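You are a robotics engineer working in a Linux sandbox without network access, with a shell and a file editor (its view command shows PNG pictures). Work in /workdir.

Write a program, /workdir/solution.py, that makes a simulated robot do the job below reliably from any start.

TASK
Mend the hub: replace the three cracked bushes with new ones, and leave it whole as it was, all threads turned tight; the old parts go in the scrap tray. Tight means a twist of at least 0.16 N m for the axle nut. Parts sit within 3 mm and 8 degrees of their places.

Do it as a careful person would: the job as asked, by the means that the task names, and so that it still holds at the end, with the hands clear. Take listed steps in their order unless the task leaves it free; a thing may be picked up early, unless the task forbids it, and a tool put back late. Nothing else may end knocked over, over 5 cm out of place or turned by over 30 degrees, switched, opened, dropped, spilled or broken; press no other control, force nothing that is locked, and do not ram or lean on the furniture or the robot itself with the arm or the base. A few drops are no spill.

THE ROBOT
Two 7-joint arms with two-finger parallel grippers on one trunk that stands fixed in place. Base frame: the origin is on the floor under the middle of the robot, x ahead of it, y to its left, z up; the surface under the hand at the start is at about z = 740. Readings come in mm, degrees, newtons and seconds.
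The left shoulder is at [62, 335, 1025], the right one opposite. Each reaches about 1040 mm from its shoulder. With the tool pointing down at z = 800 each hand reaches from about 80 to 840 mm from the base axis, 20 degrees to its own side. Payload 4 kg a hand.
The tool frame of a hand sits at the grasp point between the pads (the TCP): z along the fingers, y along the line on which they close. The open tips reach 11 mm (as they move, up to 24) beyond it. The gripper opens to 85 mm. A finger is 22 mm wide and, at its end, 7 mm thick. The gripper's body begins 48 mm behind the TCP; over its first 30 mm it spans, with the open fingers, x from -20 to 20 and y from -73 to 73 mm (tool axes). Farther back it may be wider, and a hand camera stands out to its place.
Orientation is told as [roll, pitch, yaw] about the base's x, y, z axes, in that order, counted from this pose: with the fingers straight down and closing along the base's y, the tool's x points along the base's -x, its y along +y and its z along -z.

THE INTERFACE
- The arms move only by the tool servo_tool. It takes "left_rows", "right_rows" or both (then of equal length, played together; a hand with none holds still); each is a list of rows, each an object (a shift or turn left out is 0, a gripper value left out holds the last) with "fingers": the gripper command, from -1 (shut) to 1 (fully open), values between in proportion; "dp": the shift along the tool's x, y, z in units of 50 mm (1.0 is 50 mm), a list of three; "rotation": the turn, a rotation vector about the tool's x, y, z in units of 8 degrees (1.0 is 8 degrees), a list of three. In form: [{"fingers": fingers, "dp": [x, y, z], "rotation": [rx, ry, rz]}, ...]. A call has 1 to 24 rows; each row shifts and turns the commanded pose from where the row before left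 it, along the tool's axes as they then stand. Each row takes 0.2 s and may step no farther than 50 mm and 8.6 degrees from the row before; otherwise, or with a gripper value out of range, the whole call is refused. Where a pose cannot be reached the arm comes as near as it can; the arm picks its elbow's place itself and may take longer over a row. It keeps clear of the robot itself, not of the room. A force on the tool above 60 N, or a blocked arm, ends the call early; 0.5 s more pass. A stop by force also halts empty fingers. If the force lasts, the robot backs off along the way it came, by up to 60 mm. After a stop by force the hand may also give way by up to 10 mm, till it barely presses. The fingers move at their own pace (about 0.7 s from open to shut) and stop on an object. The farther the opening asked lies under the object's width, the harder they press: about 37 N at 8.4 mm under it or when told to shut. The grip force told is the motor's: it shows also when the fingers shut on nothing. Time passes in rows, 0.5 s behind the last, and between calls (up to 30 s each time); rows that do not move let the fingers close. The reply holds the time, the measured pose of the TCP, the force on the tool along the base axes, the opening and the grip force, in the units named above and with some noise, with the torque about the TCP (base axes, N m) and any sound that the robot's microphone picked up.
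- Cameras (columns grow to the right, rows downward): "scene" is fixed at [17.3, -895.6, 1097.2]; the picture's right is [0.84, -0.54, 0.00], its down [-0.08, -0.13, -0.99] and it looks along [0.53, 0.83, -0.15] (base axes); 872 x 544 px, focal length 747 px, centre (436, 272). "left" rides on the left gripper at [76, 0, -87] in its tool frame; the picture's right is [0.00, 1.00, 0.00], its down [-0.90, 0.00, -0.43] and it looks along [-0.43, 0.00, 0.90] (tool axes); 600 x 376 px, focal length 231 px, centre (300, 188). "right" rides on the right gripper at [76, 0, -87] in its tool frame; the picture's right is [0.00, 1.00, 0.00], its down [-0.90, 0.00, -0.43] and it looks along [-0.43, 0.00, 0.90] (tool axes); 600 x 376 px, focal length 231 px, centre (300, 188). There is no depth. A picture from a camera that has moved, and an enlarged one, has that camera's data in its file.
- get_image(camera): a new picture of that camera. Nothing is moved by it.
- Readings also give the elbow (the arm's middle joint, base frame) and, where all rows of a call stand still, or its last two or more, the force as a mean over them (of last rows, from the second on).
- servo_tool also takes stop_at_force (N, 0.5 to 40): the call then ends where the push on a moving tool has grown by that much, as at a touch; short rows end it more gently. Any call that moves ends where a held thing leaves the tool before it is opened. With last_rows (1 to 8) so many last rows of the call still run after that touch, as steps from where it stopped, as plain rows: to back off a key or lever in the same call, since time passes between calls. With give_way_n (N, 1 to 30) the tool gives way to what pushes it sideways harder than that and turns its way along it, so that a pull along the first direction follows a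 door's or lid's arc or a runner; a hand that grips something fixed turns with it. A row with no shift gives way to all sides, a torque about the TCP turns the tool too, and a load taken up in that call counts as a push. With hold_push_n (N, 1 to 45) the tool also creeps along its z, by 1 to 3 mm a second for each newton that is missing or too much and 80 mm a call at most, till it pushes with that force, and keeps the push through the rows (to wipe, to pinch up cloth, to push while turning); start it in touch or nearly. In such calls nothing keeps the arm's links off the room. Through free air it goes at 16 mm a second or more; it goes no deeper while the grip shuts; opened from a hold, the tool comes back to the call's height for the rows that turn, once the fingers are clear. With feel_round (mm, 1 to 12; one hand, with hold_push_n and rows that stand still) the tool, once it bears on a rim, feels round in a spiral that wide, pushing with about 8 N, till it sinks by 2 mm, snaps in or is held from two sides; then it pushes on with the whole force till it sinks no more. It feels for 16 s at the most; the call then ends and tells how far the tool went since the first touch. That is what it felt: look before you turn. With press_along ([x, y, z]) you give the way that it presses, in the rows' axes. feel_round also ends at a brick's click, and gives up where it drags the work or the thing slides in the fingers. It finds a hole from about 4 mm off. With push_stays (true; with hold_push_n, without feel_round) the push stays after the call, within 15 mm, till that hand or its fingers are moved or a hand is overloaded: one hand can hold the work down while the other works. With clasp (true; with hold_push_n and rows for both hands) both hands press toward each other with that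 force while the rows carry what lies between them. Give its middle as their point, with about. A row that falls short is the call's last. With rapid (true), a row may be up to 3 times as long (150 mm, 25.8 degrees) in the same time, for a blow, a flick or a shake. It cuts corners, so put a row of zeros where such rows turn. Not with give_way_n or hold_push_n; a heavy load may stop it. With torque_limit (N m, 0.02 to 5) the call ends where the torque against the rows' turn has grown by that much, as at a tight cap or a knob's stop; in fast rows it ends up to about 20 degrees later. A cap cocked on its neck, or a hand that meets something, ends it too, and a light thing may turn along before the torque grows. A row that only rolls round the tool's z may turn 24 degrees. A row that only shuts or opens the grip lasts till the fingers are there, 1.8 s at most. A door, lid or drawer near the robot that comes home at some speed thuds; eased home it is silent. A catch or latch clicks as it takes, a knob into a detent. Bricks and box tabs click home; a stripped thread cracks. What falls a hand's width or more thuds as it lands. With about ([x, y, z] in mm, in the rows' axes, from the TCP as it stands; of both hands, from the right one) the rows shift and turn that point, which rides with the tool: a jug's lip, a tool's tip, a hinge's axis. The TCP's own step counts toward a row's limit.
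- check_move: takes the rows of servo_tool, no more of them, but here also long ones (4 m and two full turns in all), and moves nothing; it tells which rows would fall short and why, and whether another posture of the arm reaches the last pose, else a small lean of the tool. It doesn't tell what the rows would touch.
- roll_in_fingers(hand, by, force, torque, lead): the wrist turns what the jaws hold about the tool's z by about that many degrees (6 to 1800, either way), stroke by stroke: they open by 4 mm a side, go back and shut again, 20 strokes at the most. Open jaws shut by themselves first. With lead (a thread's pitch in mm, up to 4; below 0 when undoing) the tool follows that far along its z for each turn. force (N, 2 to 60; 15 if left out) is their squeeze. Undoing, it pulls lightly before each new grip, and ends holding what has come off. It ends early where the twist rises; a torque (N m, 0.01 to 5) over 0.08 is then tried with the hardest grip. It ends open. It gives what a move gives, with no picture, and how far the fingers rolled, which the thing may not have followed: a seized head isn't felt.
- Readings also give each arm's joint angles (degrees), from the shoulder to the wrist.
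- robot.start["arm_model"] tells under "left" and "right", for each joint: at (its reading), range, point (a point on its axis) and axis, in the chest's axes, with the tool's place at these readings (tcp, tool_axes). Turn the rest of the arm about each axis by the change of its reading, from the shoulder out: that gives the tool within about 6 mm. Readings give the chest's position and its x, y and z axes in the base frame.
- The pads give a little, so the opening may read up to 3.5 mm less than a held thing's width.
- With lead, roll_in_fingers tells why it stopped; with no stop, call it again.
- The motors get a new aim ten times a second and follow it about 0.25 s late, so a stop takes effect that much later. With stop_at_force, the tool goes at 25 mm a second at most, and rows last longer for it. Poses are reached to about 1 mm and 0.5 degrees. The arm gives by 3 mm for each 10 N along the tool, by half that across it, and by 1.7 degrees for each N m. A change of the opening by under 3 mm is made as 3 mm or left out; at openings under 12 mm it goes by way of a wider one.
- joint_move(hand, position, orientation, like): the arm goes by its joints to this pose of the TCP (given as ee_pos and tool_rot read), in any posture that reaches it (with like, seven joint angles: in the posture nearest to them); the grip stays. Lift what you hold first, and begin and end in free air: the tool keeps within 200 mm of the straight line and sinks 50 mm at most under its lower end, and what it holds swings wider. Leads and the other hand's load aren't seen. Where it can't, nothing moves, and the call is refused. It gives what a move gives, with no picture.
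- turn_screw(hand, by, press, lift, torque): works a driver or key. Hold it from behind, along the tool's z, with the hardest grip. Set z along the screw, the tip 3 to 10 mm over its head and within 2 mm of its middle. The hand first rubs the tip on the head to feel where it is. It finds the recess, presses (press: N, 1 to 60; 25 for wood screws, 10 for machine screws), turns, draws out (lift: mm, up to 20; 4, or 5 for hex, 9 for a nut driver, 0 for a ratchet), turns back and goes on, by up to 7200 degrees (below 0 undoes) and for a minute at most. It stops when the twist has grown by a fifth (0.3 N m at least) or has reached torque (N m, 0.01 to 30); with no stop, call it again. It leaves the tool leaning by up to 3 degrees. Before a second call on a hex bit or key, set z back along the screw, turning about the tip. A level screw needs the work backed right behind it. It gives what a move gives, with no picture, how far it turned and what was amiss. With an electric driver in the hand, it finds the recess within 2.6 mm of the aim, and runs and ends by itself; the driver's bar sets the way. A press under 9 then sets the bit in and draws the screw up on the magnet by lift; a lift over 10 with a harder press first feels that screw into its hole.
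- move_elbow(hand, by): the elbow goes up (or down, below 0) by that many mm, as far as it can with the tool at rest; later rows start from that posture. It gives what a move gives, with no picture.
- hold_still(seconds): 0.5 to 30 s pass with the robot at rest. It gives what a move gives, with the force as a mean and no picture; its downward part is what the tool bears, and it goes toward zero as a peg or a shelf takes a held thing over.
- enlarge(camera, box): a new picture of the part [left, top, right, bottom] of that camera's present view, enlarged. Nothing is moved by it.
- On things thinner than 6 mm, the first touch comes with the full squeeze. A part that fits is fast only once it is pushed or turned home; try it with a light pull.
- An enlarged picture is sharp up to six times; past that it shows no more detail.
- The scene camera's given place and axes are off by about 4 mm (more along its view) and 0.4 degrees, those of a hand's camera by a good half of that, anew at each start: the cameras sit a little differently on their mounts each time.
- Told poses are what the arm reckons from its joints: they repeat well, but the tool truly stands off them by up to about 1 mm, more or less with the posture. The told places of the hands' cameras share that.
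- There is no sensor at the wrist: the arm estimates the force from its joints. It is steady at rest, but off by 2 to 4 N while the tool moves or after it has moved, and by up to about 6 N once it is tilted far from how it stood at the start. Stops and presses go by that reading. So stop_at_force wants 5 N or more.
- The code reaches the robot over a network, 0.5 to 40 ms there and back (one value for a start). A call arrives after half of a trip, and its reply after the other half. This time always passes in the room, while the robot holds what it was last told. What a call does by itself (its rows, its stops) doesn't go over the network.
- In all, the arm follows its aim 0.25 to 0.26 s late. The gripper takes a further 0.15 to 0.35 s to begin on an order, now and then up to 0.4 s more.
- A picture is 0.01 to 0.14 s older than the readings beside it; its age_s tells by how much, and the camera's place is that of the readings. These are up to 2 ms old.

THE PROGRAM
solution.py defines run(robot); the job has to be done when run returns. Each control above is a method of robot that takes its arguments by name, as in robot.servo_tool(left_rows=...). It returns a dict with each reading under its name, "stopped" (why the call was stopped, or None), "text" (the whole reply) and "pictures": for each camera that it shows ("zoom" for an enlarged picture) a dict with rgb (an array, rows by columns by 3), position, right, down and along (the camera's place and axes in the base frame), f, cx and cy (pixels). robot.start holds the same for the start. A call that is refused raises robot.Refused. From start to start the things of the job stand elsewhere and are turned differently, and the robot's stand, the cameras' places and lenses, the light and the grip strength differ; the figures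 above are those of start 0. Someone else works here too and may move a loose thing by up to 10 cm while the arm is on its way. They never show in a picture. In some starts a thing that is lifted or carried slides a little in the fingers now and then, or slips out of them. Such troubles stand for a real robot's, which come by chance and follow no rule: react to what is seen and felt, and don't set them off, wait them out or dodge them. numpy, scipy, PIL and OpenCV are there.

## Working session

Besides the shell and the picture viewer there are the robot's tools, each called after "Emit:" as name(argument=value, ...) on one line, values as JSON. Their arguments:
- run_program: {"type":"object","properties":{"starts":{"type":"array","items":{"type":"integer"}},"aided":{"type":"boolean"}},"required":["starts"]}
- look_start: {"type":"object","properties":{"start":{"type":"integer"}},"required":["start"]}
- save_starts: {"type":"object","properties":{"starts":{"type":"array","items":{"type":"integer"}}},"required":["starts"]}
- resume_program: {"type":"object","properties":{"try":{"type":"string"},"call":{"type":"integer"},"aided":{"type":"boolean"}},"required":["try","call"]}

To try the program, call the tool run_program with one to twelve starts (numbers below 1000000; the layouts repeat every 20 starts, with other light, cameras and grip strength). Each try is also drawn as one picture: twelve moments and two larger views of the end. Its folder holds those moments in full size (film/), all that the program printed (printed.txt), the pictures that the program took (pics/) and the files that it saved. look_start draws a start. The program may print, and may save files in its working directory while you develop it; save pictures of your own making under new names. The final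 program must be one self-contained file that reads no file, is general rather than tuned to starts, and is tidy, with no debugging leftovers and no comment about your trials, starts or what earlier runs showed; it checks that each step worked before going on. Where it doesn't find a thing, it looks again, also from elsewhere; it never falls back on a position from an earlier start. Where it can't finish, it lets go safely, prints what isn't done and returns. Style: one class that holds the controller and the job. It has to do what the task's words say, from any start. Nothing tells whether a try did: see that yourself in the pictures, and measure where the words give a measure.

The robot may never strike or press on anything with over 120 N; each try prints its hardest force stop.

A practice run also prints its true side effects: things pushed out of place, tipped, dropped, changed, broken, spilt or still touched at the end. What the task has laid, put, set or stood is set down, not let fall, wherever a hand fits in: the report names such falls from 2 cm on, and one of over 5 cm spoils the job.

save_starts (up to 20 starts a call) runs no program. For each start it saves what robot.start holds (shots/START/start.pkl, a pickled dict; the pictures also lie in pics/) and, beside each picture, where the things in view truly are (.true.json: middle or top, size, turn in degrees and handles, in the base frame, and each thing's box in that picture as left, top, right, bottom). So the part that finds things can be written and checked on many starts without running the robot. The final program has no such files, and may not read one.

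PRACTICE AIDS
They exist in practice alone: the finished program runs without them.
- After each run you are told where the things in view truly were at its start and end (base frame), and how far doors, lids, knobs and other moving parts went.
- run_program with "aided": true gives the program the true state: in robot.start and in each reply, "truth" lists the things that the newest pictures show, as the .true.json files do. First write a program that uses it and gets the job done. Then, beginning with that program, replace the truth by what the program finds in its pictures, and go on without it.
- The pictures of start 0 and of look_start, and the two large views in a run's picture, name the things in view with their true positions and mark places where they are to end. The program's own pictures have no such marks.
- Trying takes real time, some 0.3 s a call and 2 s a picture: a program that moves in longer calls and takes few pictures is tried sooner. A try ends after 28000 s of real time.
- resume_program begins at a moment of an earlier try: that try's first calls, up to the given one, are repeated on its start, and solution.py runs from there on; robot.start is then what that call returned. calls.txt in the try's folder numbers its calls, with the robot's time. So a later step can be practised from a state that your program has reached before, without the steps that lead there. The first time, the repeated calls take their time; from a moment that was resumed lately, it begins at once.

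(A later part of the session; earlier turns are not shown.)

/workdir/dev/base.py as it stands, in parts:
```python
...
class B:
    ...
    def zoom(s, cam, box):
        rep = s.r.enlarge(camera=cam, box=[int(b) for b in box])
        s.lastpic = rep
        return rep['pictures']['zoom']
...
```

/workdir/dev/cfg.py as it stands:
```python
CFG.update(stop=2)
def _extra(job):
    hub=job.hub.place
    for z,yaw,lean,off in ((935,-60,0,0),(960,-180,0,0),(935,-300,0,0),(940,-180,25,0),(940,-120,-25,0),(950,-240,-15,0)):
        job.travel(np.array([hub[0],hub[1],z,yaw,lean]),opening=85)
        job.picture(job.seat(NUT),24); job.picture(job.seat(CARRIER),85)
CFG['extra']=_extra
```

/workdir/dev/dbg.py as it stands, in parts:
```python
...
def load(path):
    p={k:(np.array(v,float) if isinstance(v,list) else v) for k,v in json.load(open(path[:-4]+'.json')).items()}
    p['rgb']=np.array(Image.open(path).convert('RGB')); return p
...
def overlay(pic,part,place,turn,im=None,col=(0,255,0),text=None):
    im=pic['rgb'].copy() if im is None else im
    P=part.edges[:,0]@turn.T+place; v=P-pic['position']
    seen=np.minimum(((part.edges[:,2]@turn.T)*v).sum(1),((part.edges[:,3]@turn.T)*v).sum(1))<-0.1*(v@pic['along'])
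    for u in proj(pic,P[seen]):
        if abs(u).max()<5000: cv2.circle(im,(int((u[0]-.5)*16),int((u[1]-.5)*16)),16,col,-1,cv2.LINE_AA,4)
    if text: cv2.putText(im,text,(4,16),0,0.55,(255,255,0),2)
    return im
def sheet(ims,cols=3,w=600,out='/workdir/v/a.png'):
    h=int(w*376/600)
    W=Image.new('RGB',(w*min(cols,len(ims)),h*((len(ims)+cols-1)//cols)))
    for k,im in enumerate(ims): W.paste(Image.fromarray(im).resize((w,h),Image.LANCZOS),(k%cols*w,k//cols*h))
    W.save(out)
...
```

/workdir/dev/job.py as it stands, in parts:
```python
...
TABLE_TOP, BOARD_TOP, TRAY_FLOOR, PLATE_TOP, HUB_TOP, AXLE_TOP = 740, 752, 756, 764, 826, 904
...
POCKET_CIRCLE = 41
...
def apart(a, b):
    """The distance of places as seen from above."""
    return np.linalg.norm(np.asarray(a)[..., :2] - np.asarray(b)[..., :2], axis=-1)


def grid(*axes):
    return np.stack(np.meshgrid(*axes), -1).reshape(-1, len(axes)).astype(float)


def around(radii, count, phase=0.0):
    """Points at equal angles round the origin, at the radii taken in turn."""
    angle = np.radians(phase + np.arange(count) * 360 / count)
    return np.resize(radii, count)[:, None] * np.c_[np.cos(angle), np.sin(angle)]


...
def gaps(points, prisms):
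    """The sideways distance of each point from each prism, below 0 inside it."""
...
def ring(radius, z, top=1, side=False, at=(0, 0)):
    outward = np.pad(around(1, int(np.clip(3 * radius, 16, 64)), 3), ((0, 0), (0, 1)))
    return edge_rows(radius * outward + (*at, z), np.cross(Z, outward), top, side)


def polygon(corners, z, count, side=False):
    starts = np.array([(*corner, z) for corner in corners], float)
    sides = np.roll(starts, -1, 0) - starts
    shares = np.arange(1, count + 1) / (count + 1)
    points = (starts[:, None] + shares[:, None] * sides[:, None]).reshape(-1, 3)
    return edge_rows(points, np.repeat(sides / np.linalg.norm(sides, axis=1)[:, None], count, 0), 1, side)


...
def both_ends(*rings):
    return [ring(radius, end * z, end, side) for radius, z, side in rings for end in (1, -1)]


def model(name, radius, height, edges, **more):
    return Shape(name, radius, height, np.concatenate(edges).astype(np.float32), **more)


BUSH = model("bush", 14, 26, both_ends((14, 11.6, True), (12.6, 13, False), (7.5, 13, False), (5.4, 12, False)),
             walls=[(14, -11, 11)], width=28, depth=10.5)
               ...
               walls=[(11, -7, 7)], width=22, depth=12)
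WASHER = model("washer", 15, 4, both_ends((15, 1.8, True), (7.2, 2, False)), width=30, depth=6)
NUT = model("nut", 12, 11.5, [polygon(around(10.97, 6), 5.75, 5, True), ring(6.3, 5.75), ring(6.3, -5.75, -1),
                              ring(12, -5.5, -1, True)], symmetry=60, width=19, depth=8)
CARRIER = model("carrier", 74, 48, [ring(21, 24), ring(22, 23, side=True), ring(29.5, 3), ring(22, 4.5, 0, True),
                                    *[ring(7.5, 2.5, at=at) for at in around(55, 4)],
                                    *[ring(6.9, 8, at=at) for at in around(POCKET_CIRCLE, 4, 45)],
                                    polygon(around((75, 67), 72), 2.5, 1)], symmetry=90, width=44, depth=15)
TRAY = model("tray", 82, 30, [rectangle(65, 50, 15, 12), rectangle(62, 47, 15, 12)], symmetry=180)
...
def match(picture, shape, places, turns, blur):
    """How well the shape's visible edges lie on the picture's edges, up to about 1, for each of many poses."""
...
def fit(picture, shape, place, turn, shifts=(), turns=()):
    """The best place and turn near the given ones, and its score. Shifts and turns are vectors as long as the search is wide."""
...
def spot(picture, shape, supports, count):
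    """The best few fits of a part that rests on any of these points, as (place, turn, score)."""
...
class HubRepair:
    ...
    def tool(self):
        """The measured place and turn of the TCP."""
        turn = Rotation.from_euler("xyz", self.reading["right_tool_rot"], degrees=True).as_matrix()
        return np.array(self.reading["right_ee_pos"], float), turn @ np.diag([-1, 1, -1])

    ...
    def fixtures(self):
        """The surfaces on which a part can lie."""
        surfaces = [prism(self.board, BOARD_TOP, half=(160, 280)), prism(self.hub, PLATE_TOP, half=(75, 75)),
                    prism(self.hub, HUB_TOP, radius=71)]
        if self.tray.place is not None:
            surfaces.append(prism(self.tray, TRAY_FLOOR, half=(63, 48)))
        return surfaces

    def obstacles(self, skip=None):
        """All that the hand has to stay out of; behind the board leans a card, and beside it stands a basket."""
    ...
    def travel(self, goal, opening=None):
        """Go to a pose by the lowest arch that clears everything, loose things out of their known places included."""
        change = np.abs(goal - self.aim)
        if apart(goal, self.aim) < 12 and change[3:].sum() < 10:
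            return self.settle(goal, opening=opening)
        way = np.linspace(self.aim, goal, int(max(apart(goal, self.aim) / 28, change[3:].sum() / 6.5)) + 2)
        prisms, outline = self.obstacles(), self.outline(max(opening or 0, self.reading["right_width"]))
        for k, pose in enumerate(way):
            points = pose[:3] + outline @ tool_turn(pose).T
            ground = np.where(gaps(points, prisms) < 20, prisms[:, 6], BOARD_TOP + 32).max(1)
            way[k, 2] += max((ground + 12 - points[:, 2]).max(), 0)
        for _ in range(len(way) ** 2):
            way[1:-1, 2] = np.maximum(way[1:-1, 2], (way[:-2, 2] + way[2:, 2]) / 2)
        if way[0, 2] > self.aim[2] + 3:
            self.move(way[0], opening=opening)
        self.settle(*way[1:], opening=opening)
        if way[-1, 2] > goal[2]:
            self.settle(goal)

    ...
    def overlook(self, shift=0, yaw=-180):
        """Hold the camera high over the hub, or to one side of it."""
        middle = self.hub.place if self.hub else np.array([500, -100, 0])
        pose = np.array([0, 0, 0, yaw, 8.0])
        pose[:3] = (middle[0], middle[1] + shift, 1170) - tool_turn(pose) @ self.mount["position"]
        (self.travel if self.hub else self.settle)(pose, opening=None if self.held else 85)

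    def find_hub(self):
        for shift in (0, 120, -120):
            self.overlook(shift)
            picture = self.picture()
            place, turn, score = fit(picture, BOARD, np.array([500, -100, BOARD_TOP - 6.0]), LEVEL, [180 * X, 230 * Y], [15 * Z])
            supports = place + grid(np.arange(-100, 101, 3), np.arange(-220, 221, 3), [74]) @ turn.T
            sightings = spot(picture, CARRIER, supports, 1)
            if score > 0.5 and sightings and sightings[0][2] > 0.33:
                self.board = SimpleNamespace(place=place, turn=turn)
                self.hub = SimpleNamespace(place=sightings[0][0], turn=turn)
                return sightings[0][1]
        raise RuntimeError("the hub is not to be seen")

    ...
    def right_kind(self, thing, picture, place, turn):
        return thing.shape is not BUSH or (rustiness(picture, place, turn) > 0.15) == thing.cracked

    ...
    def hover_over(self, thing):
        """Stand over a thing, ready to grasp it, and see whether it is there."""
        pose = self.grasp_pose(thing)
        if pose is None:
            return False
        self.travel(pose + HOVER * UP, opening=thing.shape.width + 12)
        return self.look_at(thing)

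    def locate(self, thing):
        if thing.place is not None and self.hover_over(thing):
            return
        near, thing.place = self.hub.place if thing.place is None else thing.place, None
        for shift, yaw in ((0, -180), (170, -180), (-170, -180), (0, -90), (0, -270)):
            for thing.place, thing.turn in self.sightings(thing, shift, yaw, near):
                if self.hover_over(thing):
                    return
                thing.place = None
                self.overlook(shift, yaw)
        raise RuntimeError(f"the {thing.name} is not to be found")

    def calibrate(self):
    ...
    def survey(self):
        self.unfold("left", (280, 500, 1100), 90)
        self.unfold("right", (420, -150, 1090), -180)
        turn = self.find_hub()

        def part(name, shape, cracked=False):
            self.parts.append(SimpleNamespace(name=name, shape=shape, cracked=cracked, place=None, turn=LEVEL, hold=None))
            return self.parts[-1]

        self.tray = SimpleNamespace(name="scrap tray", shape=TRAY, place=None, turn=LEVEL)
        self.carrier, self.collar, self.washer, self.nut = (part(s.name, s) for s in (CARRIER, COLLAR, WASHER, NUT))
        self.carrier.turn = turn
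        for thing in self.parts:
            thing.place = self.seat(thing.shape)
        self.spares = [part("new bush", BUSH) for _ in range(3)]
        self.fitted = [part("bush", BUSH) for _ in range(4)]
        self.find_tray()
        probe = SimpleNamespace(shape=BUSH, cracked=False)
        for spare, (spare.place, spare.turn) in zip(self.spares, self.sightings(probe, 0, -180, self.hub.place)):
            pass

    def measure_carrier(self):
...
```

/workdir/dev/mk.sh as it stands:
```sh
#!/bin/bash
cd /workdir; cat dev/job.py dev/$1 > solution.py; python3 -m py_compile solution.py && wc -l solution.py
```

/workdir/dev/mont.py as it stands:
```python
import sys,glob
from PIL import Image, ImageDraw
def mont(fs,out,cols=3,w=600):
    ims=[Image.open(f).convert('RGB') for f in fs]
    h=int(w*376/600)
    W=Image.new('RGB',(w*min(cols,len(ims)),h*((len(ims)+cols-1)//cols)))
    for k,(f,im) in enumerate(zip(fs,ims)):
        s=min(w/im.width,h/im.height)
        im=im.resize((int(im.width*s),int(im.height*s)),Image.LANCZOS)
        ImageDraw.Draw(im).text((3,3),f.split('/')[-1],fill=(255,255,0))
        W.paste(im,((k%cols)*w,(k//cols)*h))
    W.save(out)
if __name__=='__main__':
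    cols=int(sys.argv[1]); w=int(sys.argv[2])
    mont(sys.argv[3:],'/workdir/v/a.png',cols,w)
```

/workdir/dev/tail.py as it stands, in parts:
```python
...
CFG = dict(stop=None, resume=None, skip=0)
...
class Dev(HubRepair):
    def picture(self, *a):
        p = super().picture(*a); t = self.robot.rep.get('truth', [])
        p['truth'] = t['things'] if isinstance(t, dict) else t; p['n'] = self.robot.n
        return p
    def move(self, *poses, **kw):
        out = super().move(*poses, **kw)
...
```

```bash
cd /workdir && python3 dev/mont.py 3 600 runs/014_start4/pics/{004_right,008_zoom,009_zoom,010_zoom,013_zoom,015_zoom}.png runs/014_start15/pics/{004_right,008_zoom,009_zoom}.png; cut -c1-200 runs/014_start15/trace.txt | head -40; ls runs/014_start15/pics/*png | xargs -n1 basename | tr '\n' ' '
```

```text
1 joint_move 0 [('hand', 'left'), ('position', [280.0, 500.0, 1100.0]), ('orientation', [0, 0, 90.0]), ('like', [-37.674213202644715, 25.0, 0.0, 90.0, 0.0, 65.0, 127.67421320264475])] t 3.5 p [340.8, 
2 joint_move 0 [('hand', 'right'), ('position', [420.0, -150.0, 1090.0]), ('orientation', [0, 0, -180.0]), ('like', [26.545944092577397, 25.0, 0.0, 90.0, 0.0, 65.0, -26.5459440925774])] t 13.0 p [420.
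3 servo_tool 2 [] t 13.9 p [437.4, -99.2, 1073.2] r [0.2, 8.0, 179.9] F [0.6, -3.8, -1.3] w 85.3 J [34, 13, -1, 86, 5, 74, -36] 
      settle goal [438.0, -99.6, 1073.0, -180.0, 8.0] err [-0.6, 0.4, 0.2] [-0.2, 0.0, -0.1]
5 servo_tool 5 [] t 15.9 p [541.3, -144.5, 1072.4] r [0.1, 7.9, 179.9] F [-1.6, 0.3, -0.9] w 85.3 J [24, 23, 2, 73, 2, 77, -23] 
      settle goal [541.4, -144.3, 1073.0, -180.0, 8.0] err [-0.1, -0.2, -0.6] [-0.1, 0.1, -0.1]
7 servo_tool 1 [] t 16.8 p [541.0, -144.5, 1072.9] r [0.0, 8.5, -179.6] F [-0.2, -1.6, -1.0] w 85.3 J [24, 22, 2, 74, 2, 76, -22] 
      settle goal [541.4, -144.3, 1073.0, -180.0, 8.0] err [-0.4, -0.2, -0.1] [0.0, -0.5, 0.4]
10 servo_tool 17 [] t 22.2 p [603.6, -144.7, 949.0] r [0.1, -0.1, 79.0] F [0.0, -1.4, -0.8] w 50.5 J [30, 41, 22, 66, -15, 75, -110] 
      settle goal [603.4, -144.7, 949.0, -281.2, 0.0] err [0.2, -0.0, 0.0] [0.1, 0.1, 0.2]
11 servo_tool 1 [] t 22.9 p [603.4, -143.9, 948.7] r [0.1, -0.1, 79.1] F [0.1, -0.9, -0.9] w 50.5 J [30, 41, 22, 66, -15, 75, -110] 
13 servo_tool 6 [] t 25.1 p [603.4, -144.4, 948.8] r [0.1, 0.3, -161.0] F [-0.7, -2.2, -0.2] w 50.5 J [-8, 55, -67, 65, 49, 87, -30] 
15 servo_tool 6 [] t 27.8 p [603.2, -143.8, 948.9] r [0.0, -0.1, -40.8] F [-0.9, -3.2, -0.1] w 50.5 J [-9, 65, -86, 64, 66, 98, 84] 
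17 servo_tool 3 [] t 29.0 p [604.2, -144.2, 934.9] r [0.0, 0.2, -60.2] F [0.4, -2.8, -0.8] w 85.3 J [-10, 64, -83, 66, 64, 95, 64] 
      settle goal [603.5, -144.7, 935.0, -60.0, 0.0] err [0.7, 0.5, -0.1] [0.2, 0.1, -0.2]
20 servo_tool 19 [] t 33.3 p [603.0, -143.3, 959.5] r [-0.2, 0.0, 179.9] F [-0.6, -2.5, -0.9] w 85.3 J [-7, 54, -65, 63, 47, 88, -47] 
      settle goal [603.5, -144.7, 960.0, -180.0, 0.0] err [-0.5, 1.4, -0.5] [0.2, -0.0, -0.1]
23 servo_tool 19 [] t 37.7 p [603.3, -144.5, 935.6] r [0.0, 0.2, 59.8] F [0.2, -1.9, 0.9] w 85.3 J [0, 47, -40, 66, 29, 77, -158] 
      settle goal [603.5, -144.7, 935.0, -300.0, 0.0] err [-0.2, 0.2, 0.6] [-0.2, 0.1, -0.2]
26 servo_tool 23 [] t 42.8 p [604.4, -145.2, 940.0] r [0.2, 25.2, -179.7] F [0.0, -2.4, -2.0] w 85.3 J [-12, 41, -59, 96, 65, 55, -71] 
      settle goal [603.5, -144.7, 940.0, -180.0, 25.0] err [0.9, -0.5, 0.0] [-0.2, -0.2, 0.2]
29 servo_tool 17 [] t 46.8 p [602.6, -144.4, 940.4] r [0.0, -25.1, -120.1] F [-0.3, -1.0, -1.8] w 85.3 J [16, 66, -51, 32, 55, 116, 23] 
      settle goal [603.5, -144.7, 940.0, -120.0, -25.0] err [-0.9, 0.3, 0.4] [-0.1, 0.1, -0.1]
32 servo_tool 21 [] t 51.5 p [603.2, -144.9, 949.3] r [-0.2, -15.0, 120.1] F [0.4, -2.1, -2.0] w 85.3 J [-3, 48, -33, 61, 9, 79, -83] 
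      settle goal [603.5, -144.7, 950.0, -240.0, -15.0] err [-0.3, -0.2, -0.7] [0.1, -0.2, 0.0]
000_left.png 000_right.png 000_scene.png 005_right.png 007_right.png 009_zoom.png 010_zoom.png 014_zoom.png 016_zoom.png 019_zoom.png 021_zoom.png 022_zoom.png 025_zoom.png 026_zoom.png 028_zoom.png 029_zoom.png 032_zoom.png 033_zoom.png 035_zoom.png 036_zoom.png 039_zoom.png 040_zoom.png Traceback (most recent call last):
  File "/workdir/dev/mont.py", line 15, in <module>
    mont(sys.argv[3:],'/workdir/v/a.png',cols,w)
    ~~~~^^^^^^^^^^^^^^^^^^^^^^^^^^^^^^^^^^^^^^^^
  File "/workdir/dev/mont.py", line 4, in mont
    ims=[Image.open(f).convert('RGB') for f in fs]
         ~~~~~~~~~~^^^
    fp = builtins.open(filename, "rb")
FileNotFoundError: [Errno 2] No such file or directory: 'runs/014_start4/pics/004_right.png'
```

View /workdir/v/a.png

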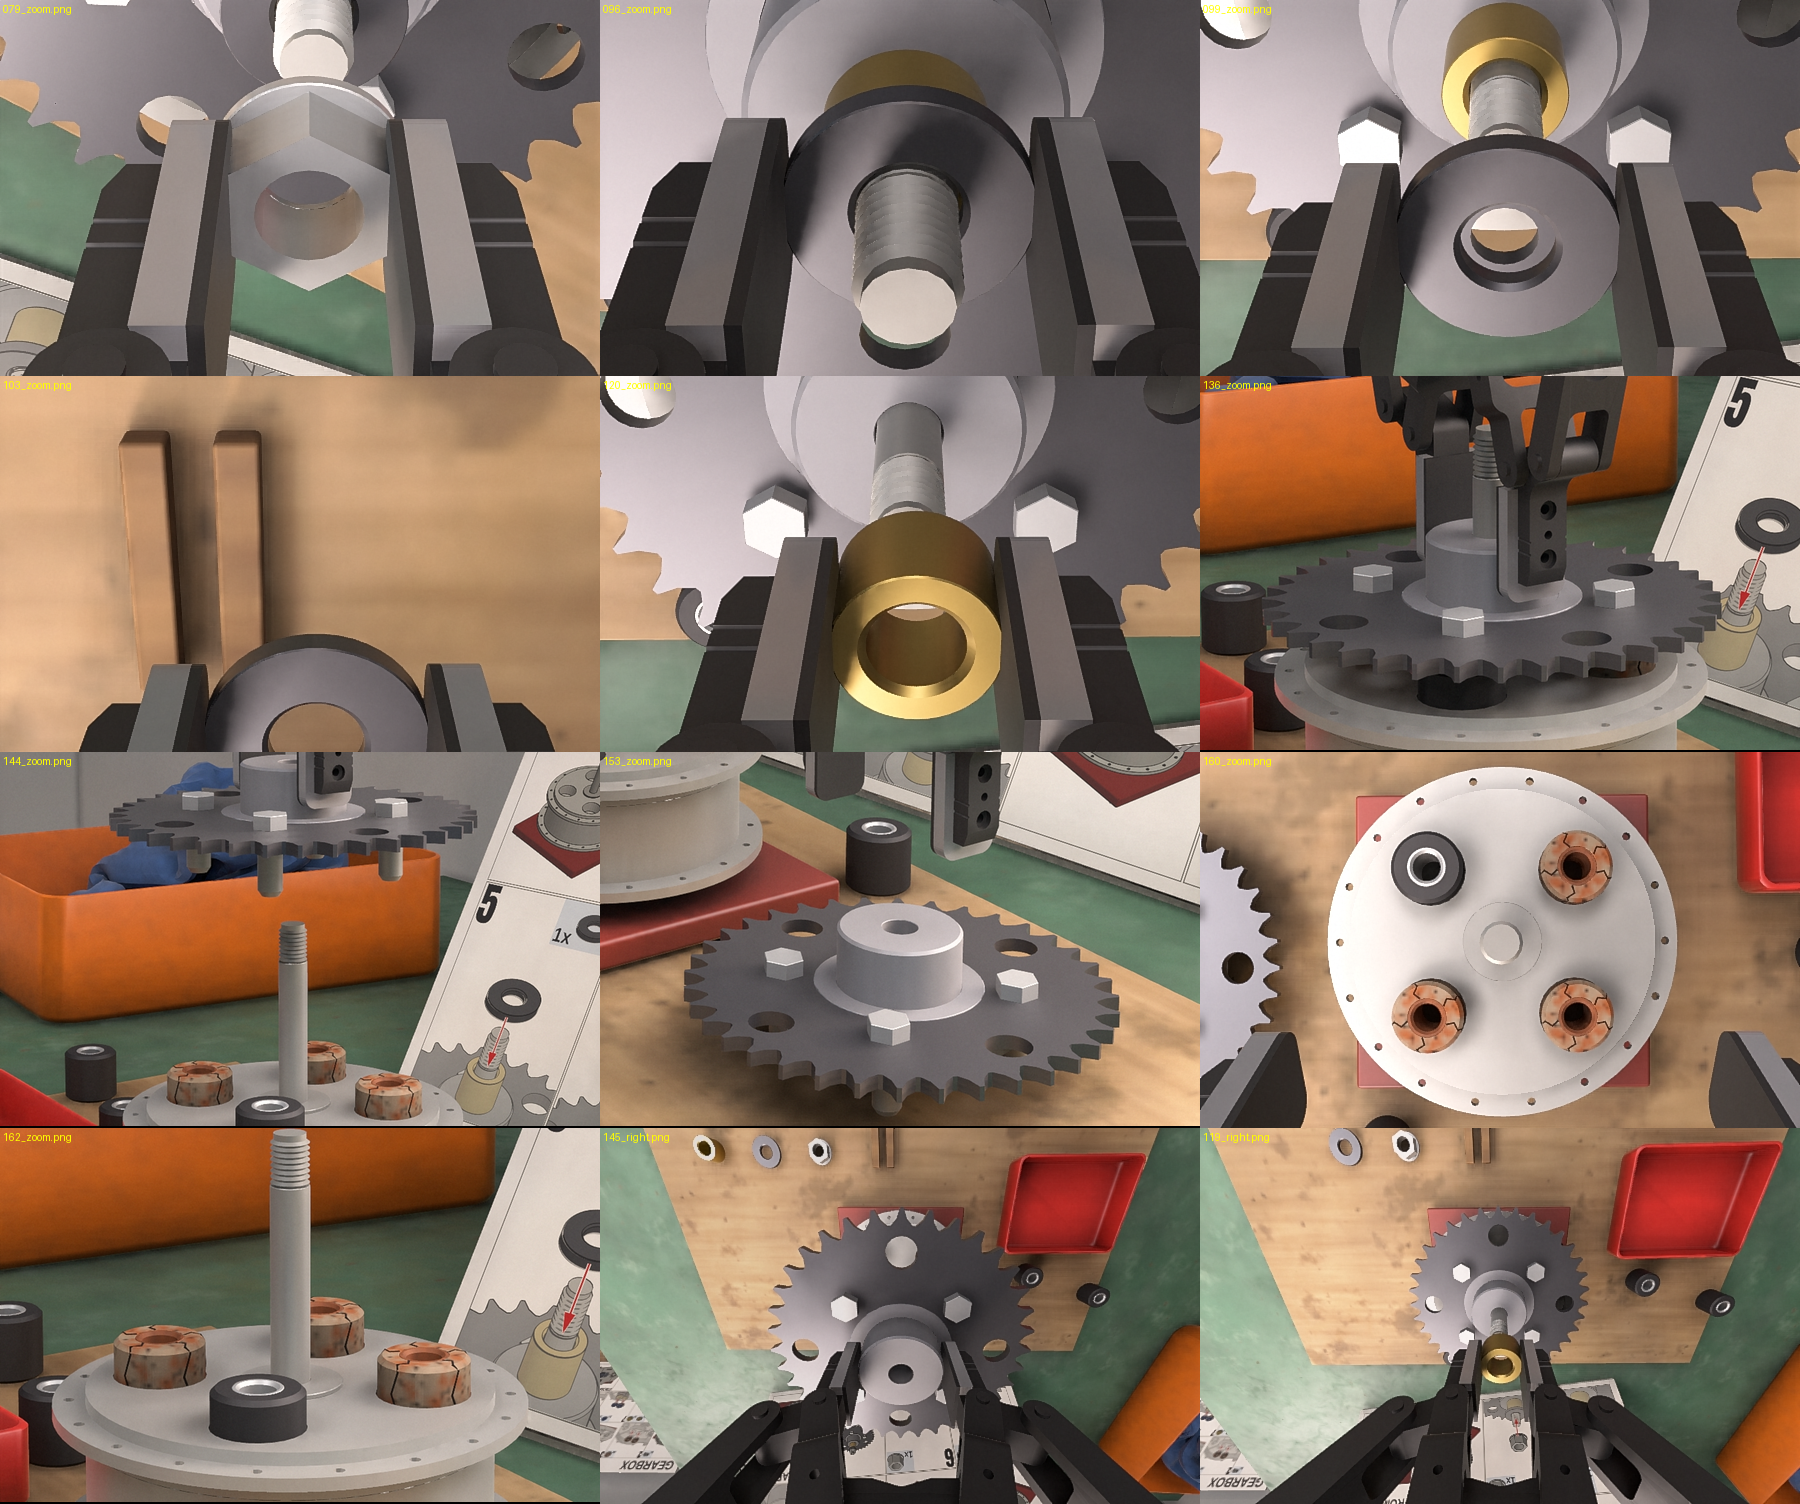

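```bash
cd /workdir && python3 dev/mont.py 3 600 runs/014_start4/pics/{005_right,009_zoom,010_zoom,011_zoom}.png $(ls runs/014_start4/pics/*zoom.png | sed -n 4,5p) runs/014_start15/pics/{005_right,009_zoom,010_zoom}.png; head -22 runs/014_start15/calls.txt | cut -c1-150
```

```text
1 3.5 s joint_move
2 13.0 s joint_move
3 13.9 s servo_tool
4 13.9 s get_image
5 15.9 s servo_tool
6 16.0 s get_image
7 16.8 s servo_tool
8 16.8 s enlarge
9 17.5 s enlarge
10 22.2 s servo_tool
11 22.9 s servo_tool
12 22.9 s enlarge
13 25.1 s servo_tool
14 25.1 s enlarge
15 27.8 s servo_tool
16 27.8 s enlarge
17 29.0 s servo_tool
18 29.0 s enlarge
19 29.0 s enlarge
20 33.3 s servo_tool
21 33.3 s enlarge
22 33.4 s enlargeTraceback (most recent call last):
  File "/workdir/dev/mont.py", line 15, in <module>
    mont(sys.argv[3:],'/workdir/v/a.png',cols,w)
    ~~~~^^^^^^^^^^^^^^^^^^^^^^^^^^^^^^^^^^^^^^^^
  File "/workdir/dev/mont.py", line 4, in mont
    ims=[Image.open(f).convert('RGB') for f in fs]
         ~~~~~~~~~~^^^
    fp = builtins.open(filename, "rb")
FileNotFoundError: [Errno 2] No such file or directory: 'runs/014_start4/pics/011_zoom.png'
```

View /workdir/v/a.png

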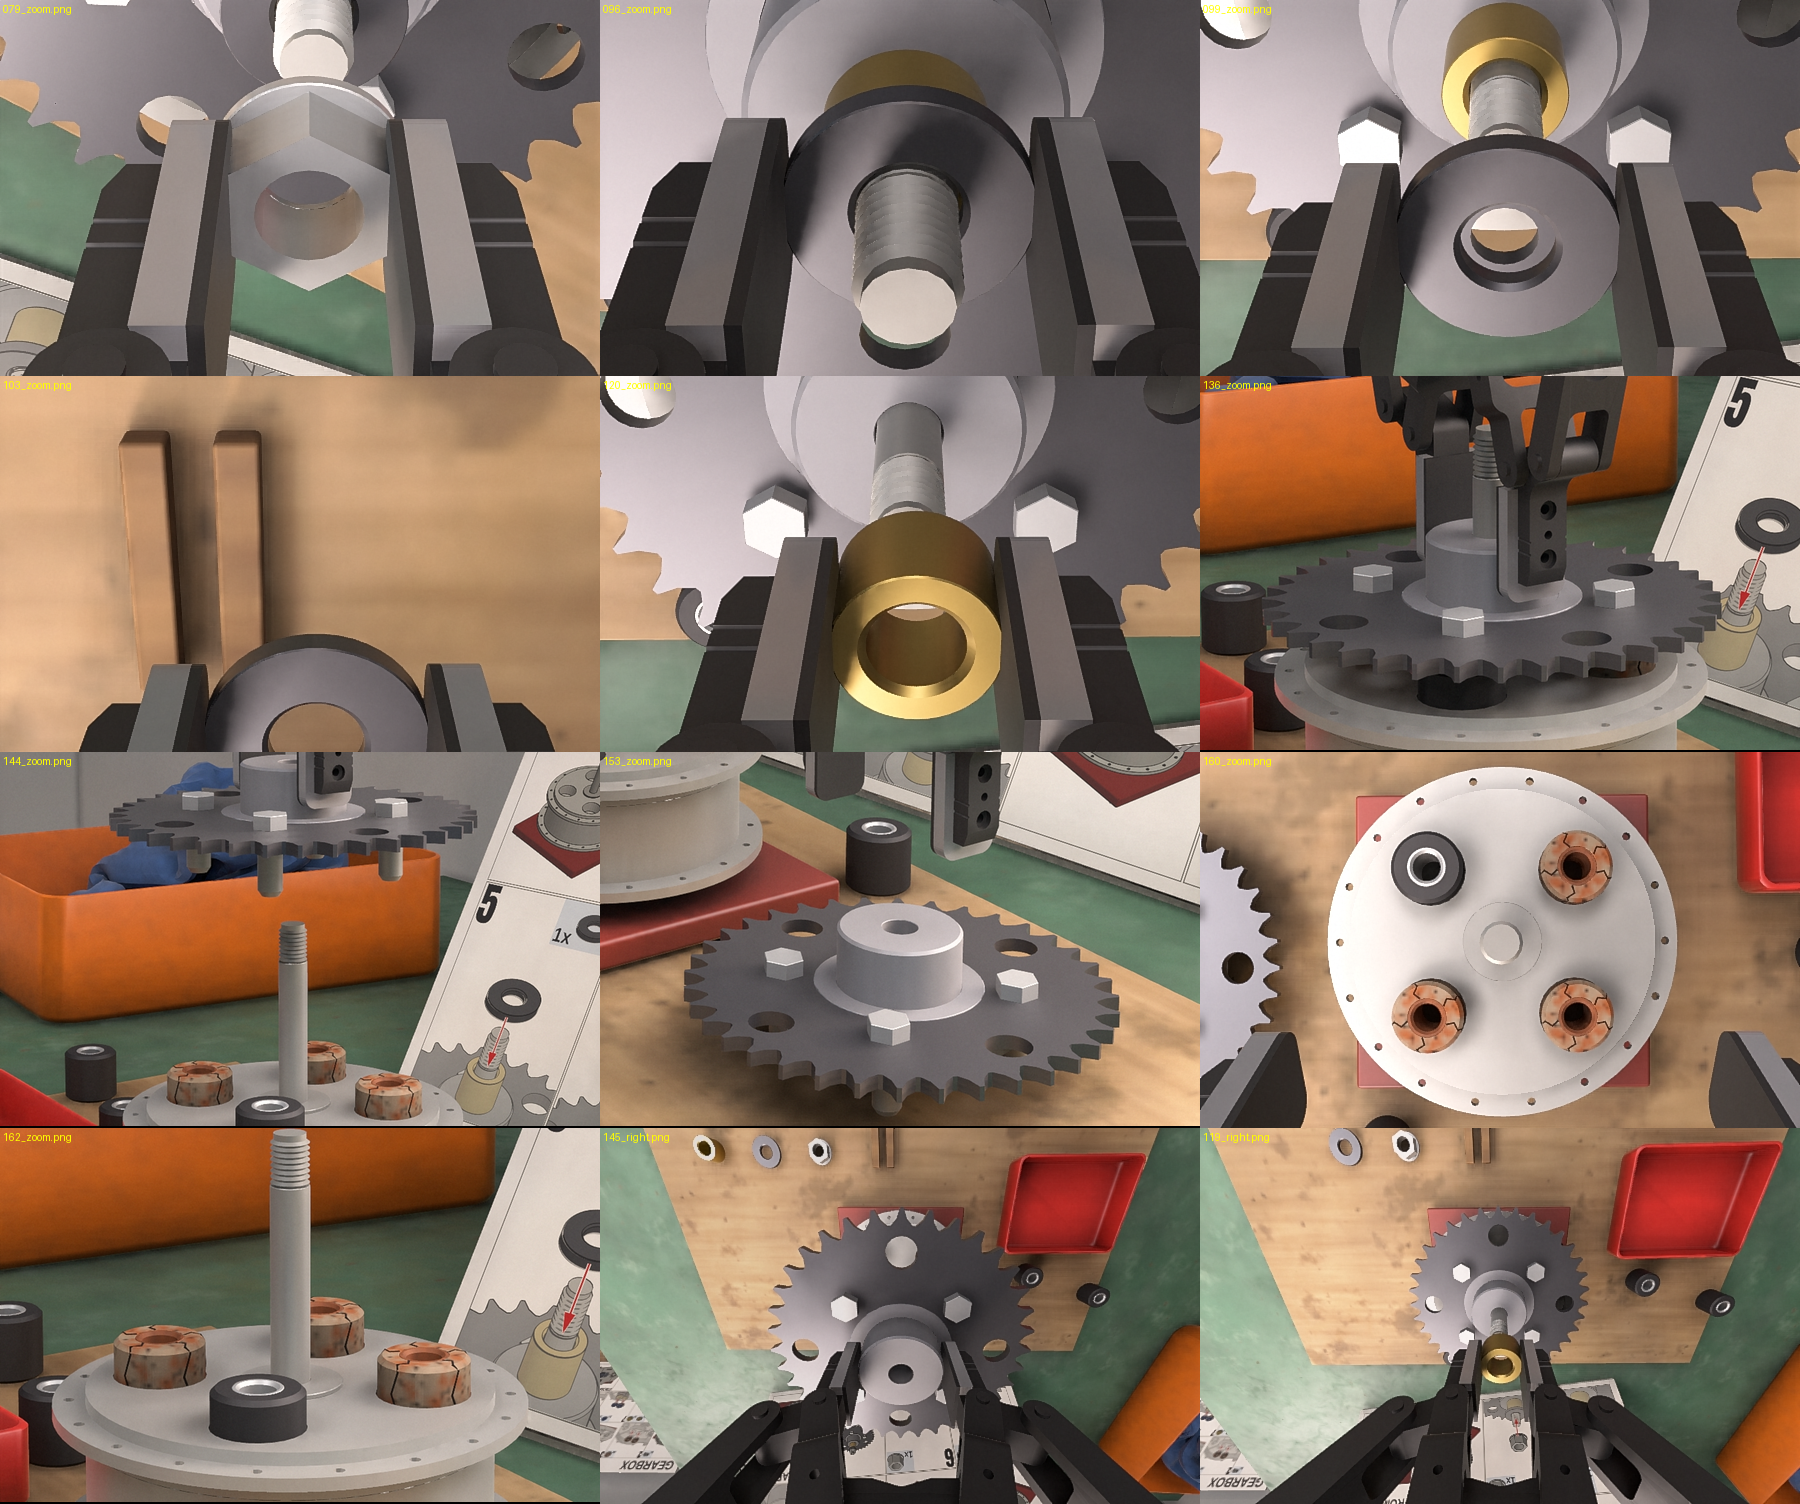

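```bash
cd /workdir && python3 - <<'E'
s=open('dev/tail.py').read()
s=s.replace("p['n'] = self.robot.n\n","p['n'] = self.robot.n\n        os.makedirs('mine', exist_ok=True); pickle.dump({**p, 'rgb': cv2.imencode('.png', p['rgb'])[1], 'tool': self.tool(), 'by': sys._getframe(1).f_code.co_name}, open(f'mine/{p[\"n\"]}.pkl', 'wb'))\n")
open('dev/tail.py','w').write(s)
E
rm v/a.png; python3 dev/mont.py 3 500 $(ls runs/014_start4/pics/*.png | grep -v 000_ | sed -n '1p;3,7p') $(ls runs/014_start15/pics/*.png | grep -v 000_ | sed -n '1p;3,4p') && echo ok; df -h /workdir | tail -1
```

```text
ok
/dev/vda        252G  1.7G   80G   3% /
```

View /workdir/v/a.png

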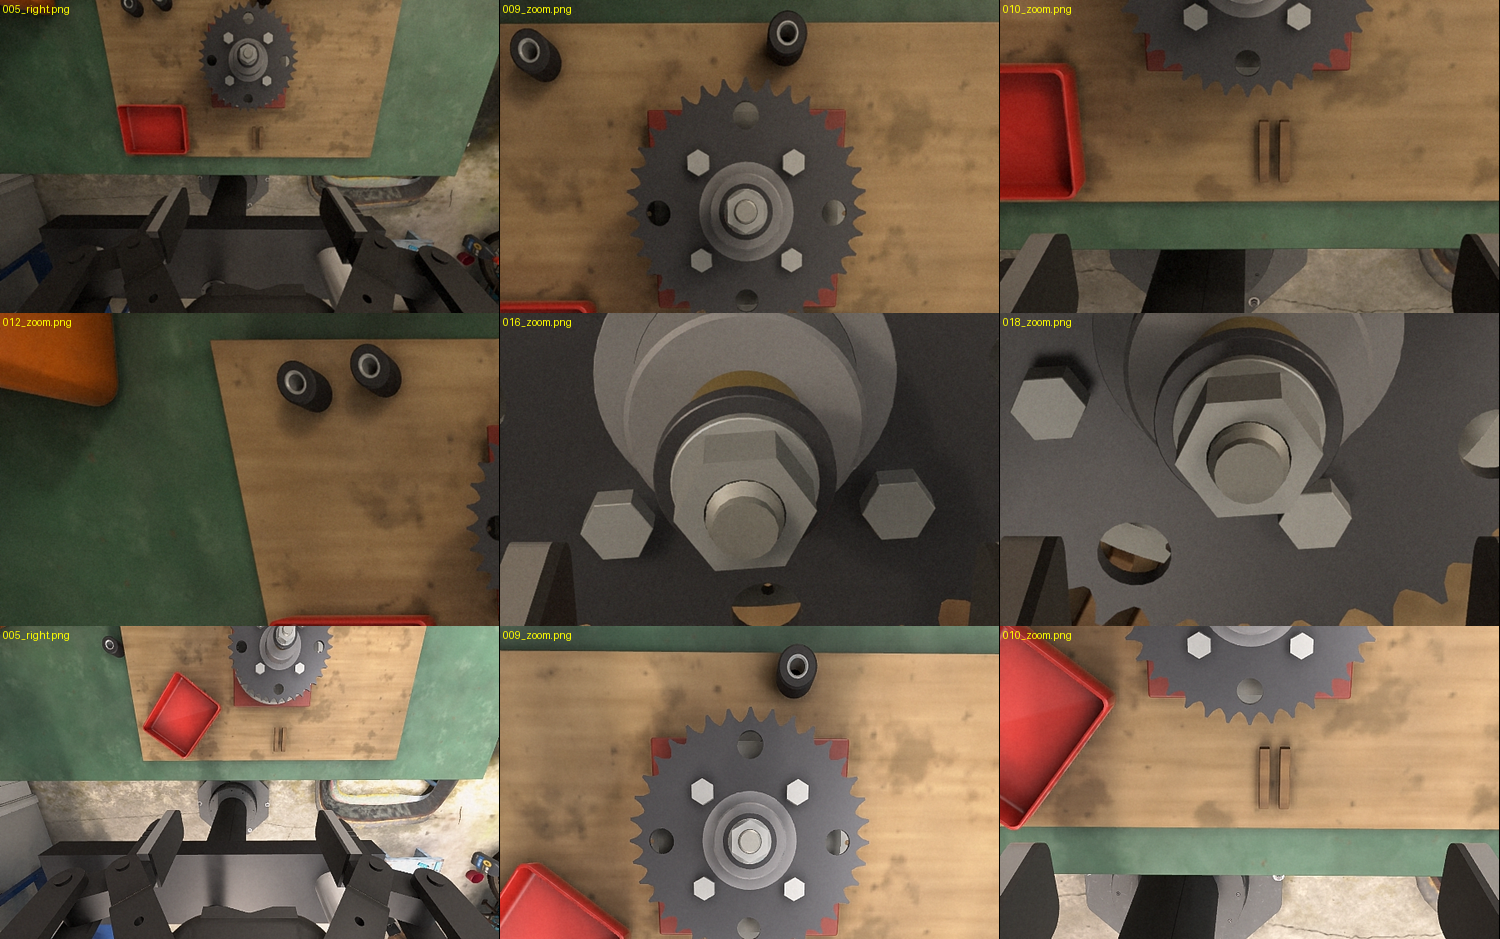

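```bash
cd /workdir/dev && cat > t4.py <<'E'
from job import *; import dbg,glob
runs={'014_start4':([1.69,-3.2,-0.04],[551.47,-96.16]),'014_start15':([-0.97,0.1,-0.64],[603.53,-144.68])}
views=[]
for r,(m,hub) in runs.items():
    fs=sorted(glob.glob(f'/workdir/runs/{r}/pics/*zoom.png'))[-12:]
    for k in range(6):
        a,b=dbg.load(fs[2*k]),dbg.load(fs[2*k+1])
        for p,full in ((a,b),(b,b)):
            y=np.array(p['right']); 
        # tool axes from the camera's (zoom keeps the axes)
        ty=a['right']; tz=0.9025*a['along']-0.4308*a['down']; tx=np.cross(ty,tz); T=np.c_[tx,ty,tz]
        for p in (a,b): p['position']=p['position']+T@m
        c=np.array([*hub,893.75]); ray=(c-a['position']); ray/=np.linalg.norm(ray)
        n,N,sn=fit(a,NUT,c,LEVEL,[2*X,2*Y,5*ray],[2*Z])
        W=model('w',15,4,both_ends((15,1.8,True)))
        w,_,sw=fit(a,W,c-[0,0,7.75],LEVEL,[1.5*X,1.5*Y,4*ray])
        cc,C,sc=fit(b,CARRIER,np.array([*hub,844.]),LEVEL,[2*X,2*Y,6*ray],[2*Z])
        print(r,k,'nut',np.round(n-c,2),round(sn,2),'washer',np.round(w-c+[0,0,7.75],2),round(sw,2),'carrier',np.round(cc-[*hub,844],2),round(dbg.yaw(C),2),round(sc,2))
        views.append((a,b,n-[0,0,893.75],N))
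def tune(name,make,x0,which):
    def f(x):
        sh=model(name,10,10,make(*x))
        return -np.mean([match(v[which],sh,v[2],v[3],blur)[0] for v in views])
    x=np.array(x0,float)
    for blur in ((5,2.5,1.5) if which==0 else (3,1.5)):
        r=minimize(f,x,method='Nelder-Mead',options={'initial_simplex':x+0.5*np.vstack([np.zeros(len(x)),np.eye(len(x))])}); x=r.x
    print(name,x0,'->',np.round(x,2),round(-r.fun,2))
tune('hex',lambda r,z:[polygon(around(r,6),z,5,True)],[10.97,899.5],0)
tune('nutbore',lambda r,z:[ring(r,z)],[6.3,899.5],0)
tune('flange low',lambda r,z:[ring(r,z,-1,True)],[12,888.2],0)
tune('flange top',lambda r,z:[ring(r,z,1,True)],[12,889.5],0)
tune('hex foot',lambda r,z:[polygon(around(r,6),z,5,True)],[10.97,890.5],0)
tune('washer top',lambda r,z:[ring(r,z,1,True)],[15,887.8],0)
tune('washer low',lambda r,z:[ring(r,z,-1,True)],[15,884.2],0)
tune('axle top',lambda r,z:[ring(r,z)],[5,904],0)
tune('boss top',lambda r,z:[ring(r,z)],[20.5,868],0)
tune('boss side',lambda r,z:[ring(r,z,1,True)],[22,866.5],0)
tune('boss foot',lambda r,z:[ring(r,z,0,True)],[22,849],1)
tune('disc',lambda r,z:[ring(r,z)],[29.5,848],1)
tune('holes',lambda r,R,z:[ring(r,z,at=at) for at in around(R,4)],[7.5,55,847.5],1)
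for ph in (0,30): tune('bolts',lambda r,R,z:[polygon(around(r,6,ph)+at,z,3,True) for at in around(R,4,45)],[7.5,41,853],1)
tune('teeth',lambda a,b,z:[polygon(around((a,b),72),z,1)],[75,67,847.5],1)
pickle=__import__('pickle'); pickle.dump(views,open('/tmp/views.pkl','wb'))
dbg.sheet([dbg.overlay(v[1],CARRIER,v[2]+844*Z,v[3]) for v in (views[7],views[9])],2,900)
E
python3 t4.py
```

```text
014_start4 0 nut [ 0.06  0.32 -0.17] 0.82 washer [ 0.65 -0.55 -2.01] 0.83 carrier [-0.03  0.55  0.91] 0.02 0.78
014_start4 1 nut [-0.14 -0.22  0.16] 0.95 washer [-0.27 -0.23  0.37] 0.88 carrier [ 0.28 -0.47  1.78] 0.0 0.79
014_start4 2 nut [ 0.16  0.07 -0.3 ] 0.9 washer [ 0.44  0.75 -1.72] 0.85 carrier [-0.33 -0.48  1.48] -0.09 0.75
014_start4 3 nut [ 0.39 -0.8  -0.66] 0.98 washer [ 0.42 -0.86 -1.04] 1.0 carrier [ 0.57 -0.82  0.62] -0.09 0.89
014_start4 4 nut [0.13 0.21 0.73] 0.79 washer [-0.54 -1.03 -0.61] 0.79 carrier [ 0.09 -0.04  1.15] 0.09 0.65
014_start4 5 nut [-0.08  0.43  0.23] 0.9 washer [-0.57  1.22 -1.02] 0.68 carrier [ 0.07 -0.08  1.4 ] 0.04 0.7
014_start15 0 nut [ 0.3  -0.01 -0.04] 0.87 washer [ 0.54 -0.44 -1.12] 0.89 carrier [0.02 0.35 1.59] -0.01 0.77
014_start15 1 nut [ 0.08 -0.28  0.29] 0.95 washer [ 0.09 -0.32  0.66] 0.92 carrier [ 0.49 -0.41  1.64] -0.01 0.84
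014_start15 2 nut [-0.45  0.03  0.08] 0.9 washer [-0.22  0.52 -1.04] 0.85 carrier [-0.82 -0.34  1.54] 0.07 0.76
014_start15 3 nut [ 0.05 -0.08  0.04] 1.0 washer [-0.08 -0.13 -0.8 ] 1.04 carrier [ 0.2  -0.24  0.87] -0.04 0.87
014_start15 4 nut [ 0.39 -0.09  0.56] 0.84 washer [-0.21 -1.09 -0.64] 0.8 carrier [0.57 0.14 1.66] 0.05 0.7
014_start15 5 nut [-0.27 -0.37 -0.12] 0.92 washer [-0.55  0.08 -0.76] 0.75 carrier [-0.28 -1.22  1.41] 0.04 0.74
hex [10.97, 899.5] -> [ 10.98 899.48] 0.93
nutbore [6.3, 899.5] -> [  6.27 899.6 ] 0.82
flange low [12, 888.2] -> [ 12.06 889.97] 1.05
flange top [12, 889.5] -> [ 12.   889.84] 0.71
hex foot [10.97, 890.5] -> [ 13.58 889.77] 0.52
washer top [15, 887.8] -> [ 14.87 887.83] 0.78
washer low [15, 884.2] -> [ 14.9  884.21] 1.01
axle top [5, 904] -> [  4.98 903.9 ] 0.85
boss top [20.5, 868] -> [ 21.   868.89] 0.36
boss side [22, 866.5] -> [ 21.   868.64] 0.36
boss foot [22, 849] -> [ 22.38 848.78] 0.81
disc [29.5, 848] -> [ 29.78 847.73] 0.75
holes [7.5, 55, 847.5] -> [  7.69  55.68 847.12] 0.84
bolts [7.5, 41, 853] -> [  7.57  40.78 853.04] 0.89
bolts [7.5, 41, 853] -> [  7.81  40.83 853.05] 0.59
teeth [75, 67, 847.5] -> [ 74.95  66.73 847.18] 0.86
```

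View /workdir/v/a.png

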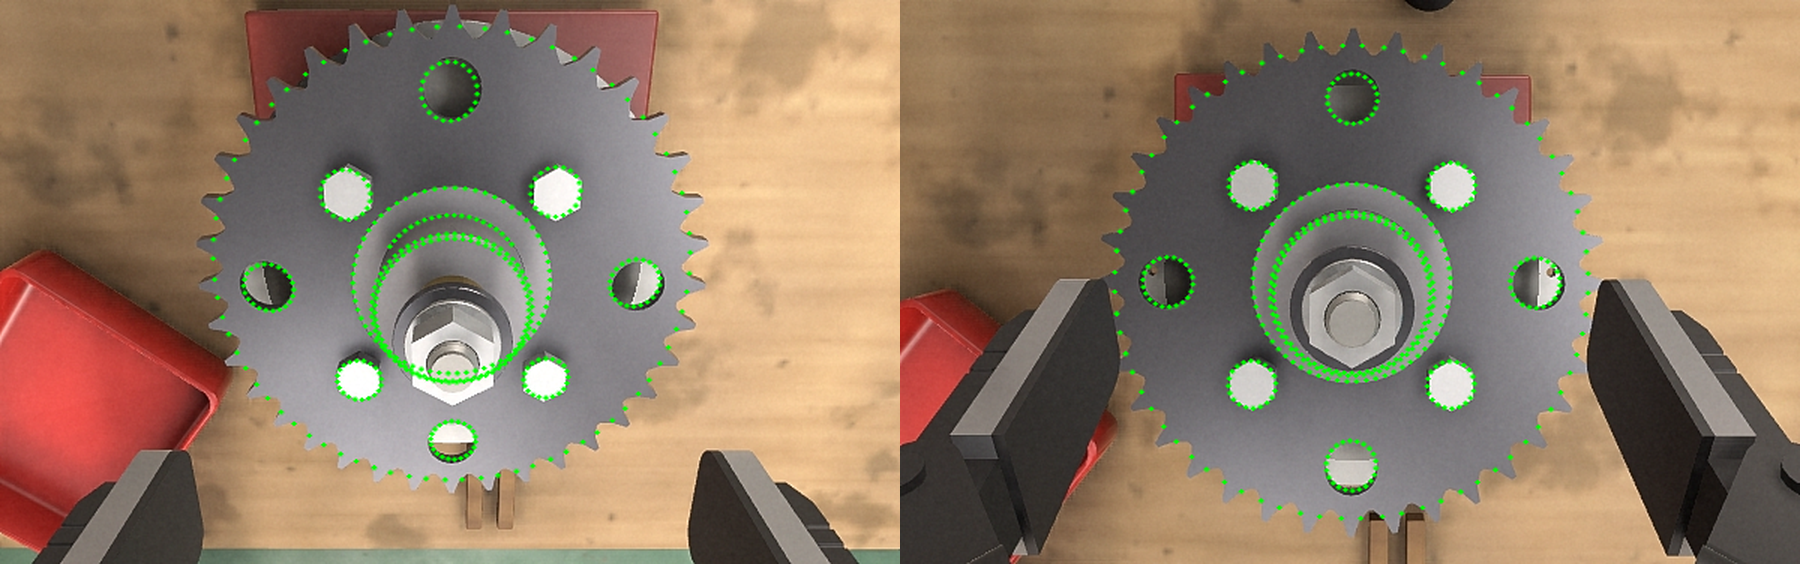

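```bash
cd /workdir/dev && cat > ed.py <<'E'
"""usage: from ed import *; rep(old,new); method(name,text); save()"""
import re
P='/workdir/dev/job.py'; S=[open(P).read()]
def rep(a,b,n=1):
    assert S[0].count(a)==n,(S[0].count(a),a); S[0]=S[0].replace(a,b)
def method(name,text,indent='    '):
    m=re.search(r'^'+indent+r'def '+name+r'\(.*?(?=^'+indent+r'(def |# )|^\S|\Z)',S[0],re.S|re.M) if indent else re.search(r'^def '+name+r'\(.*?(?=^\S|\Z)',S[0],re.S|re.M)
    assert m,name
    S[0]=S[0][:m.start()]+(text.strip('\n')+('\n\n' if indent else '\n\n\n') if text else '')+S[0][m.end():]
def func(name,text): method(name,text,'')
def save(): open(P,'w').write(S[0].rstrip('\n')+'\n')
E
python3 - <<'E'
from ed import *
rep('both_ends((15, 1.8, True), (7.2, 2, False))','both_ends((14.9, 1.8, True), (7.2, 2, False))')
rep('''ring(6.3, -5.75, -1),
                              ring(12, -5.5, -1, True)]''','''ring(6.3, -5.75, -1),
                              ring(12, -3.8, 0, True), ring(12, -5.5, -1, True)]''')
rep('''[ring(21, 24), ring(22, 23, side=True), ring(29.5, 3), ring(22, 4.5, 0, True),
                                    *[ring(7.5, 2.5, at=at) for at in around(55, 4)],
                                    *[ring(6.9, 8, at=at) for at in around(POCKET_CIRCLE, 4, 45)],
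                                    polygon(around((75, 67), 72), 2.5, 1)]''','''[ring(21, 24), ring(29.8, 3.7), ring(22.3, 4.8, 0, True),
                                    *[ring(7.7, 3.2, at=at) for at in around(55.7, 4)],
                                    *[ring(7, 9, at=at) for at in around(40.8, 4, 45)],
                                    polygon(around((75, 66.7), 72), 3.2, 1)]''')
rep("np.array([500, -100, 0])\n        pose = np.array([0, 0, 0, yaw, 8.0])","np.array([540, -100, 0])\n        pose = np.array([0, 0, 0, yaw, 13.0])")
rep("        if apart(goal, self.aim) < 12 and","        if change.max() < 0.1 and opening in (None, self.opening):\n            return\n        if apart(goal, self.aim) < 12 and")
method('sightings','''
    def sightings(self, thing, shift=0, yaw=-180):
        """Where one viewpoint shows things of this kind besides the known ones, as (place, turn, score), the best first."""
        self.overlook(shift, yaw)
        shape, surfaces, prisms, found = thing.shape, np.array(self.fixtures()), self.obstacles(thing), []
        for cell in self.board.place + grid((-92, 92), (-265, 0, 265), [6]) @ self.board.turn.T:
            supports = cell + grid(np.arange(-93, 95, 2.5), np.arange(-133, 135, 2.5), [0]) @ self.board.turn.T
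            supports[:, 2] = np.where(gaps(supports, surfaces) < 0, surfaces[:, 6], TABLE_TOP).max(1)
            blocked = (gaps(supports, prisms[:-len(CARD)]) < 5) & (prisms[:-len(CARD), 6] > supports[:, 2:])
            picture = self.picture(cell, 105 + shape.radius)
            found += [s for s in spot(picture, shape, supports[~blocked.any(1)], 6) if self.right_kind(thing, picture, *s[:2])]
        found.sort(key=lambda sighting: -sighting[2])
        return [s for k, s in enumerate(found) if all(apart(s[0], better[0]) > 20 for better in found[:k])]
''')
rep("blocked = (gaps(supports, prisms[:-len(CARD)]) < 5) & (prisms[:-len(CARD), 6] > supports[:, 2:])","blocked = (gaps(supports, prisms) < 5) & (prisms[:, 6] > supports[:, 2:])")
method('locate','''
    def locate(self, thing):
        if thing.place is not None and self.hover_over(thing):
            return
        for shift, yaw in ((0, -180), (170, -180), (-170, -180), (0, -90), (0, -270)):
            thing.place = None
            for thing.place, thing.turn, score in self.sightings(thing, shift, yaw)[:3]:
                if score > 0.5 and self.hover_over(thing):
                    return
        thing.place = None
        raise RuntimeError(f"the {thing.name} is not to be found")
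''')
rep('''        probe = SimpleNamespace(shape=BUSH, cracked=False)
        for spare, (spare.place, spare.turn) in zip(self.spares, self.sightings(probe, 0, -180, self.hub.place)):
            pass
''','''        for spare, (place, turn, score) in zip(self.spares, self.sightings(self.spares[0])):
            if score > 0.65:
                spare.place, spare.turn = place, turn
''')
save()
E
cat > cfg.py <<'E'
CFG.update(stop=9)
E
./mk.sh tail.py
```

```text
958 solution.py
```

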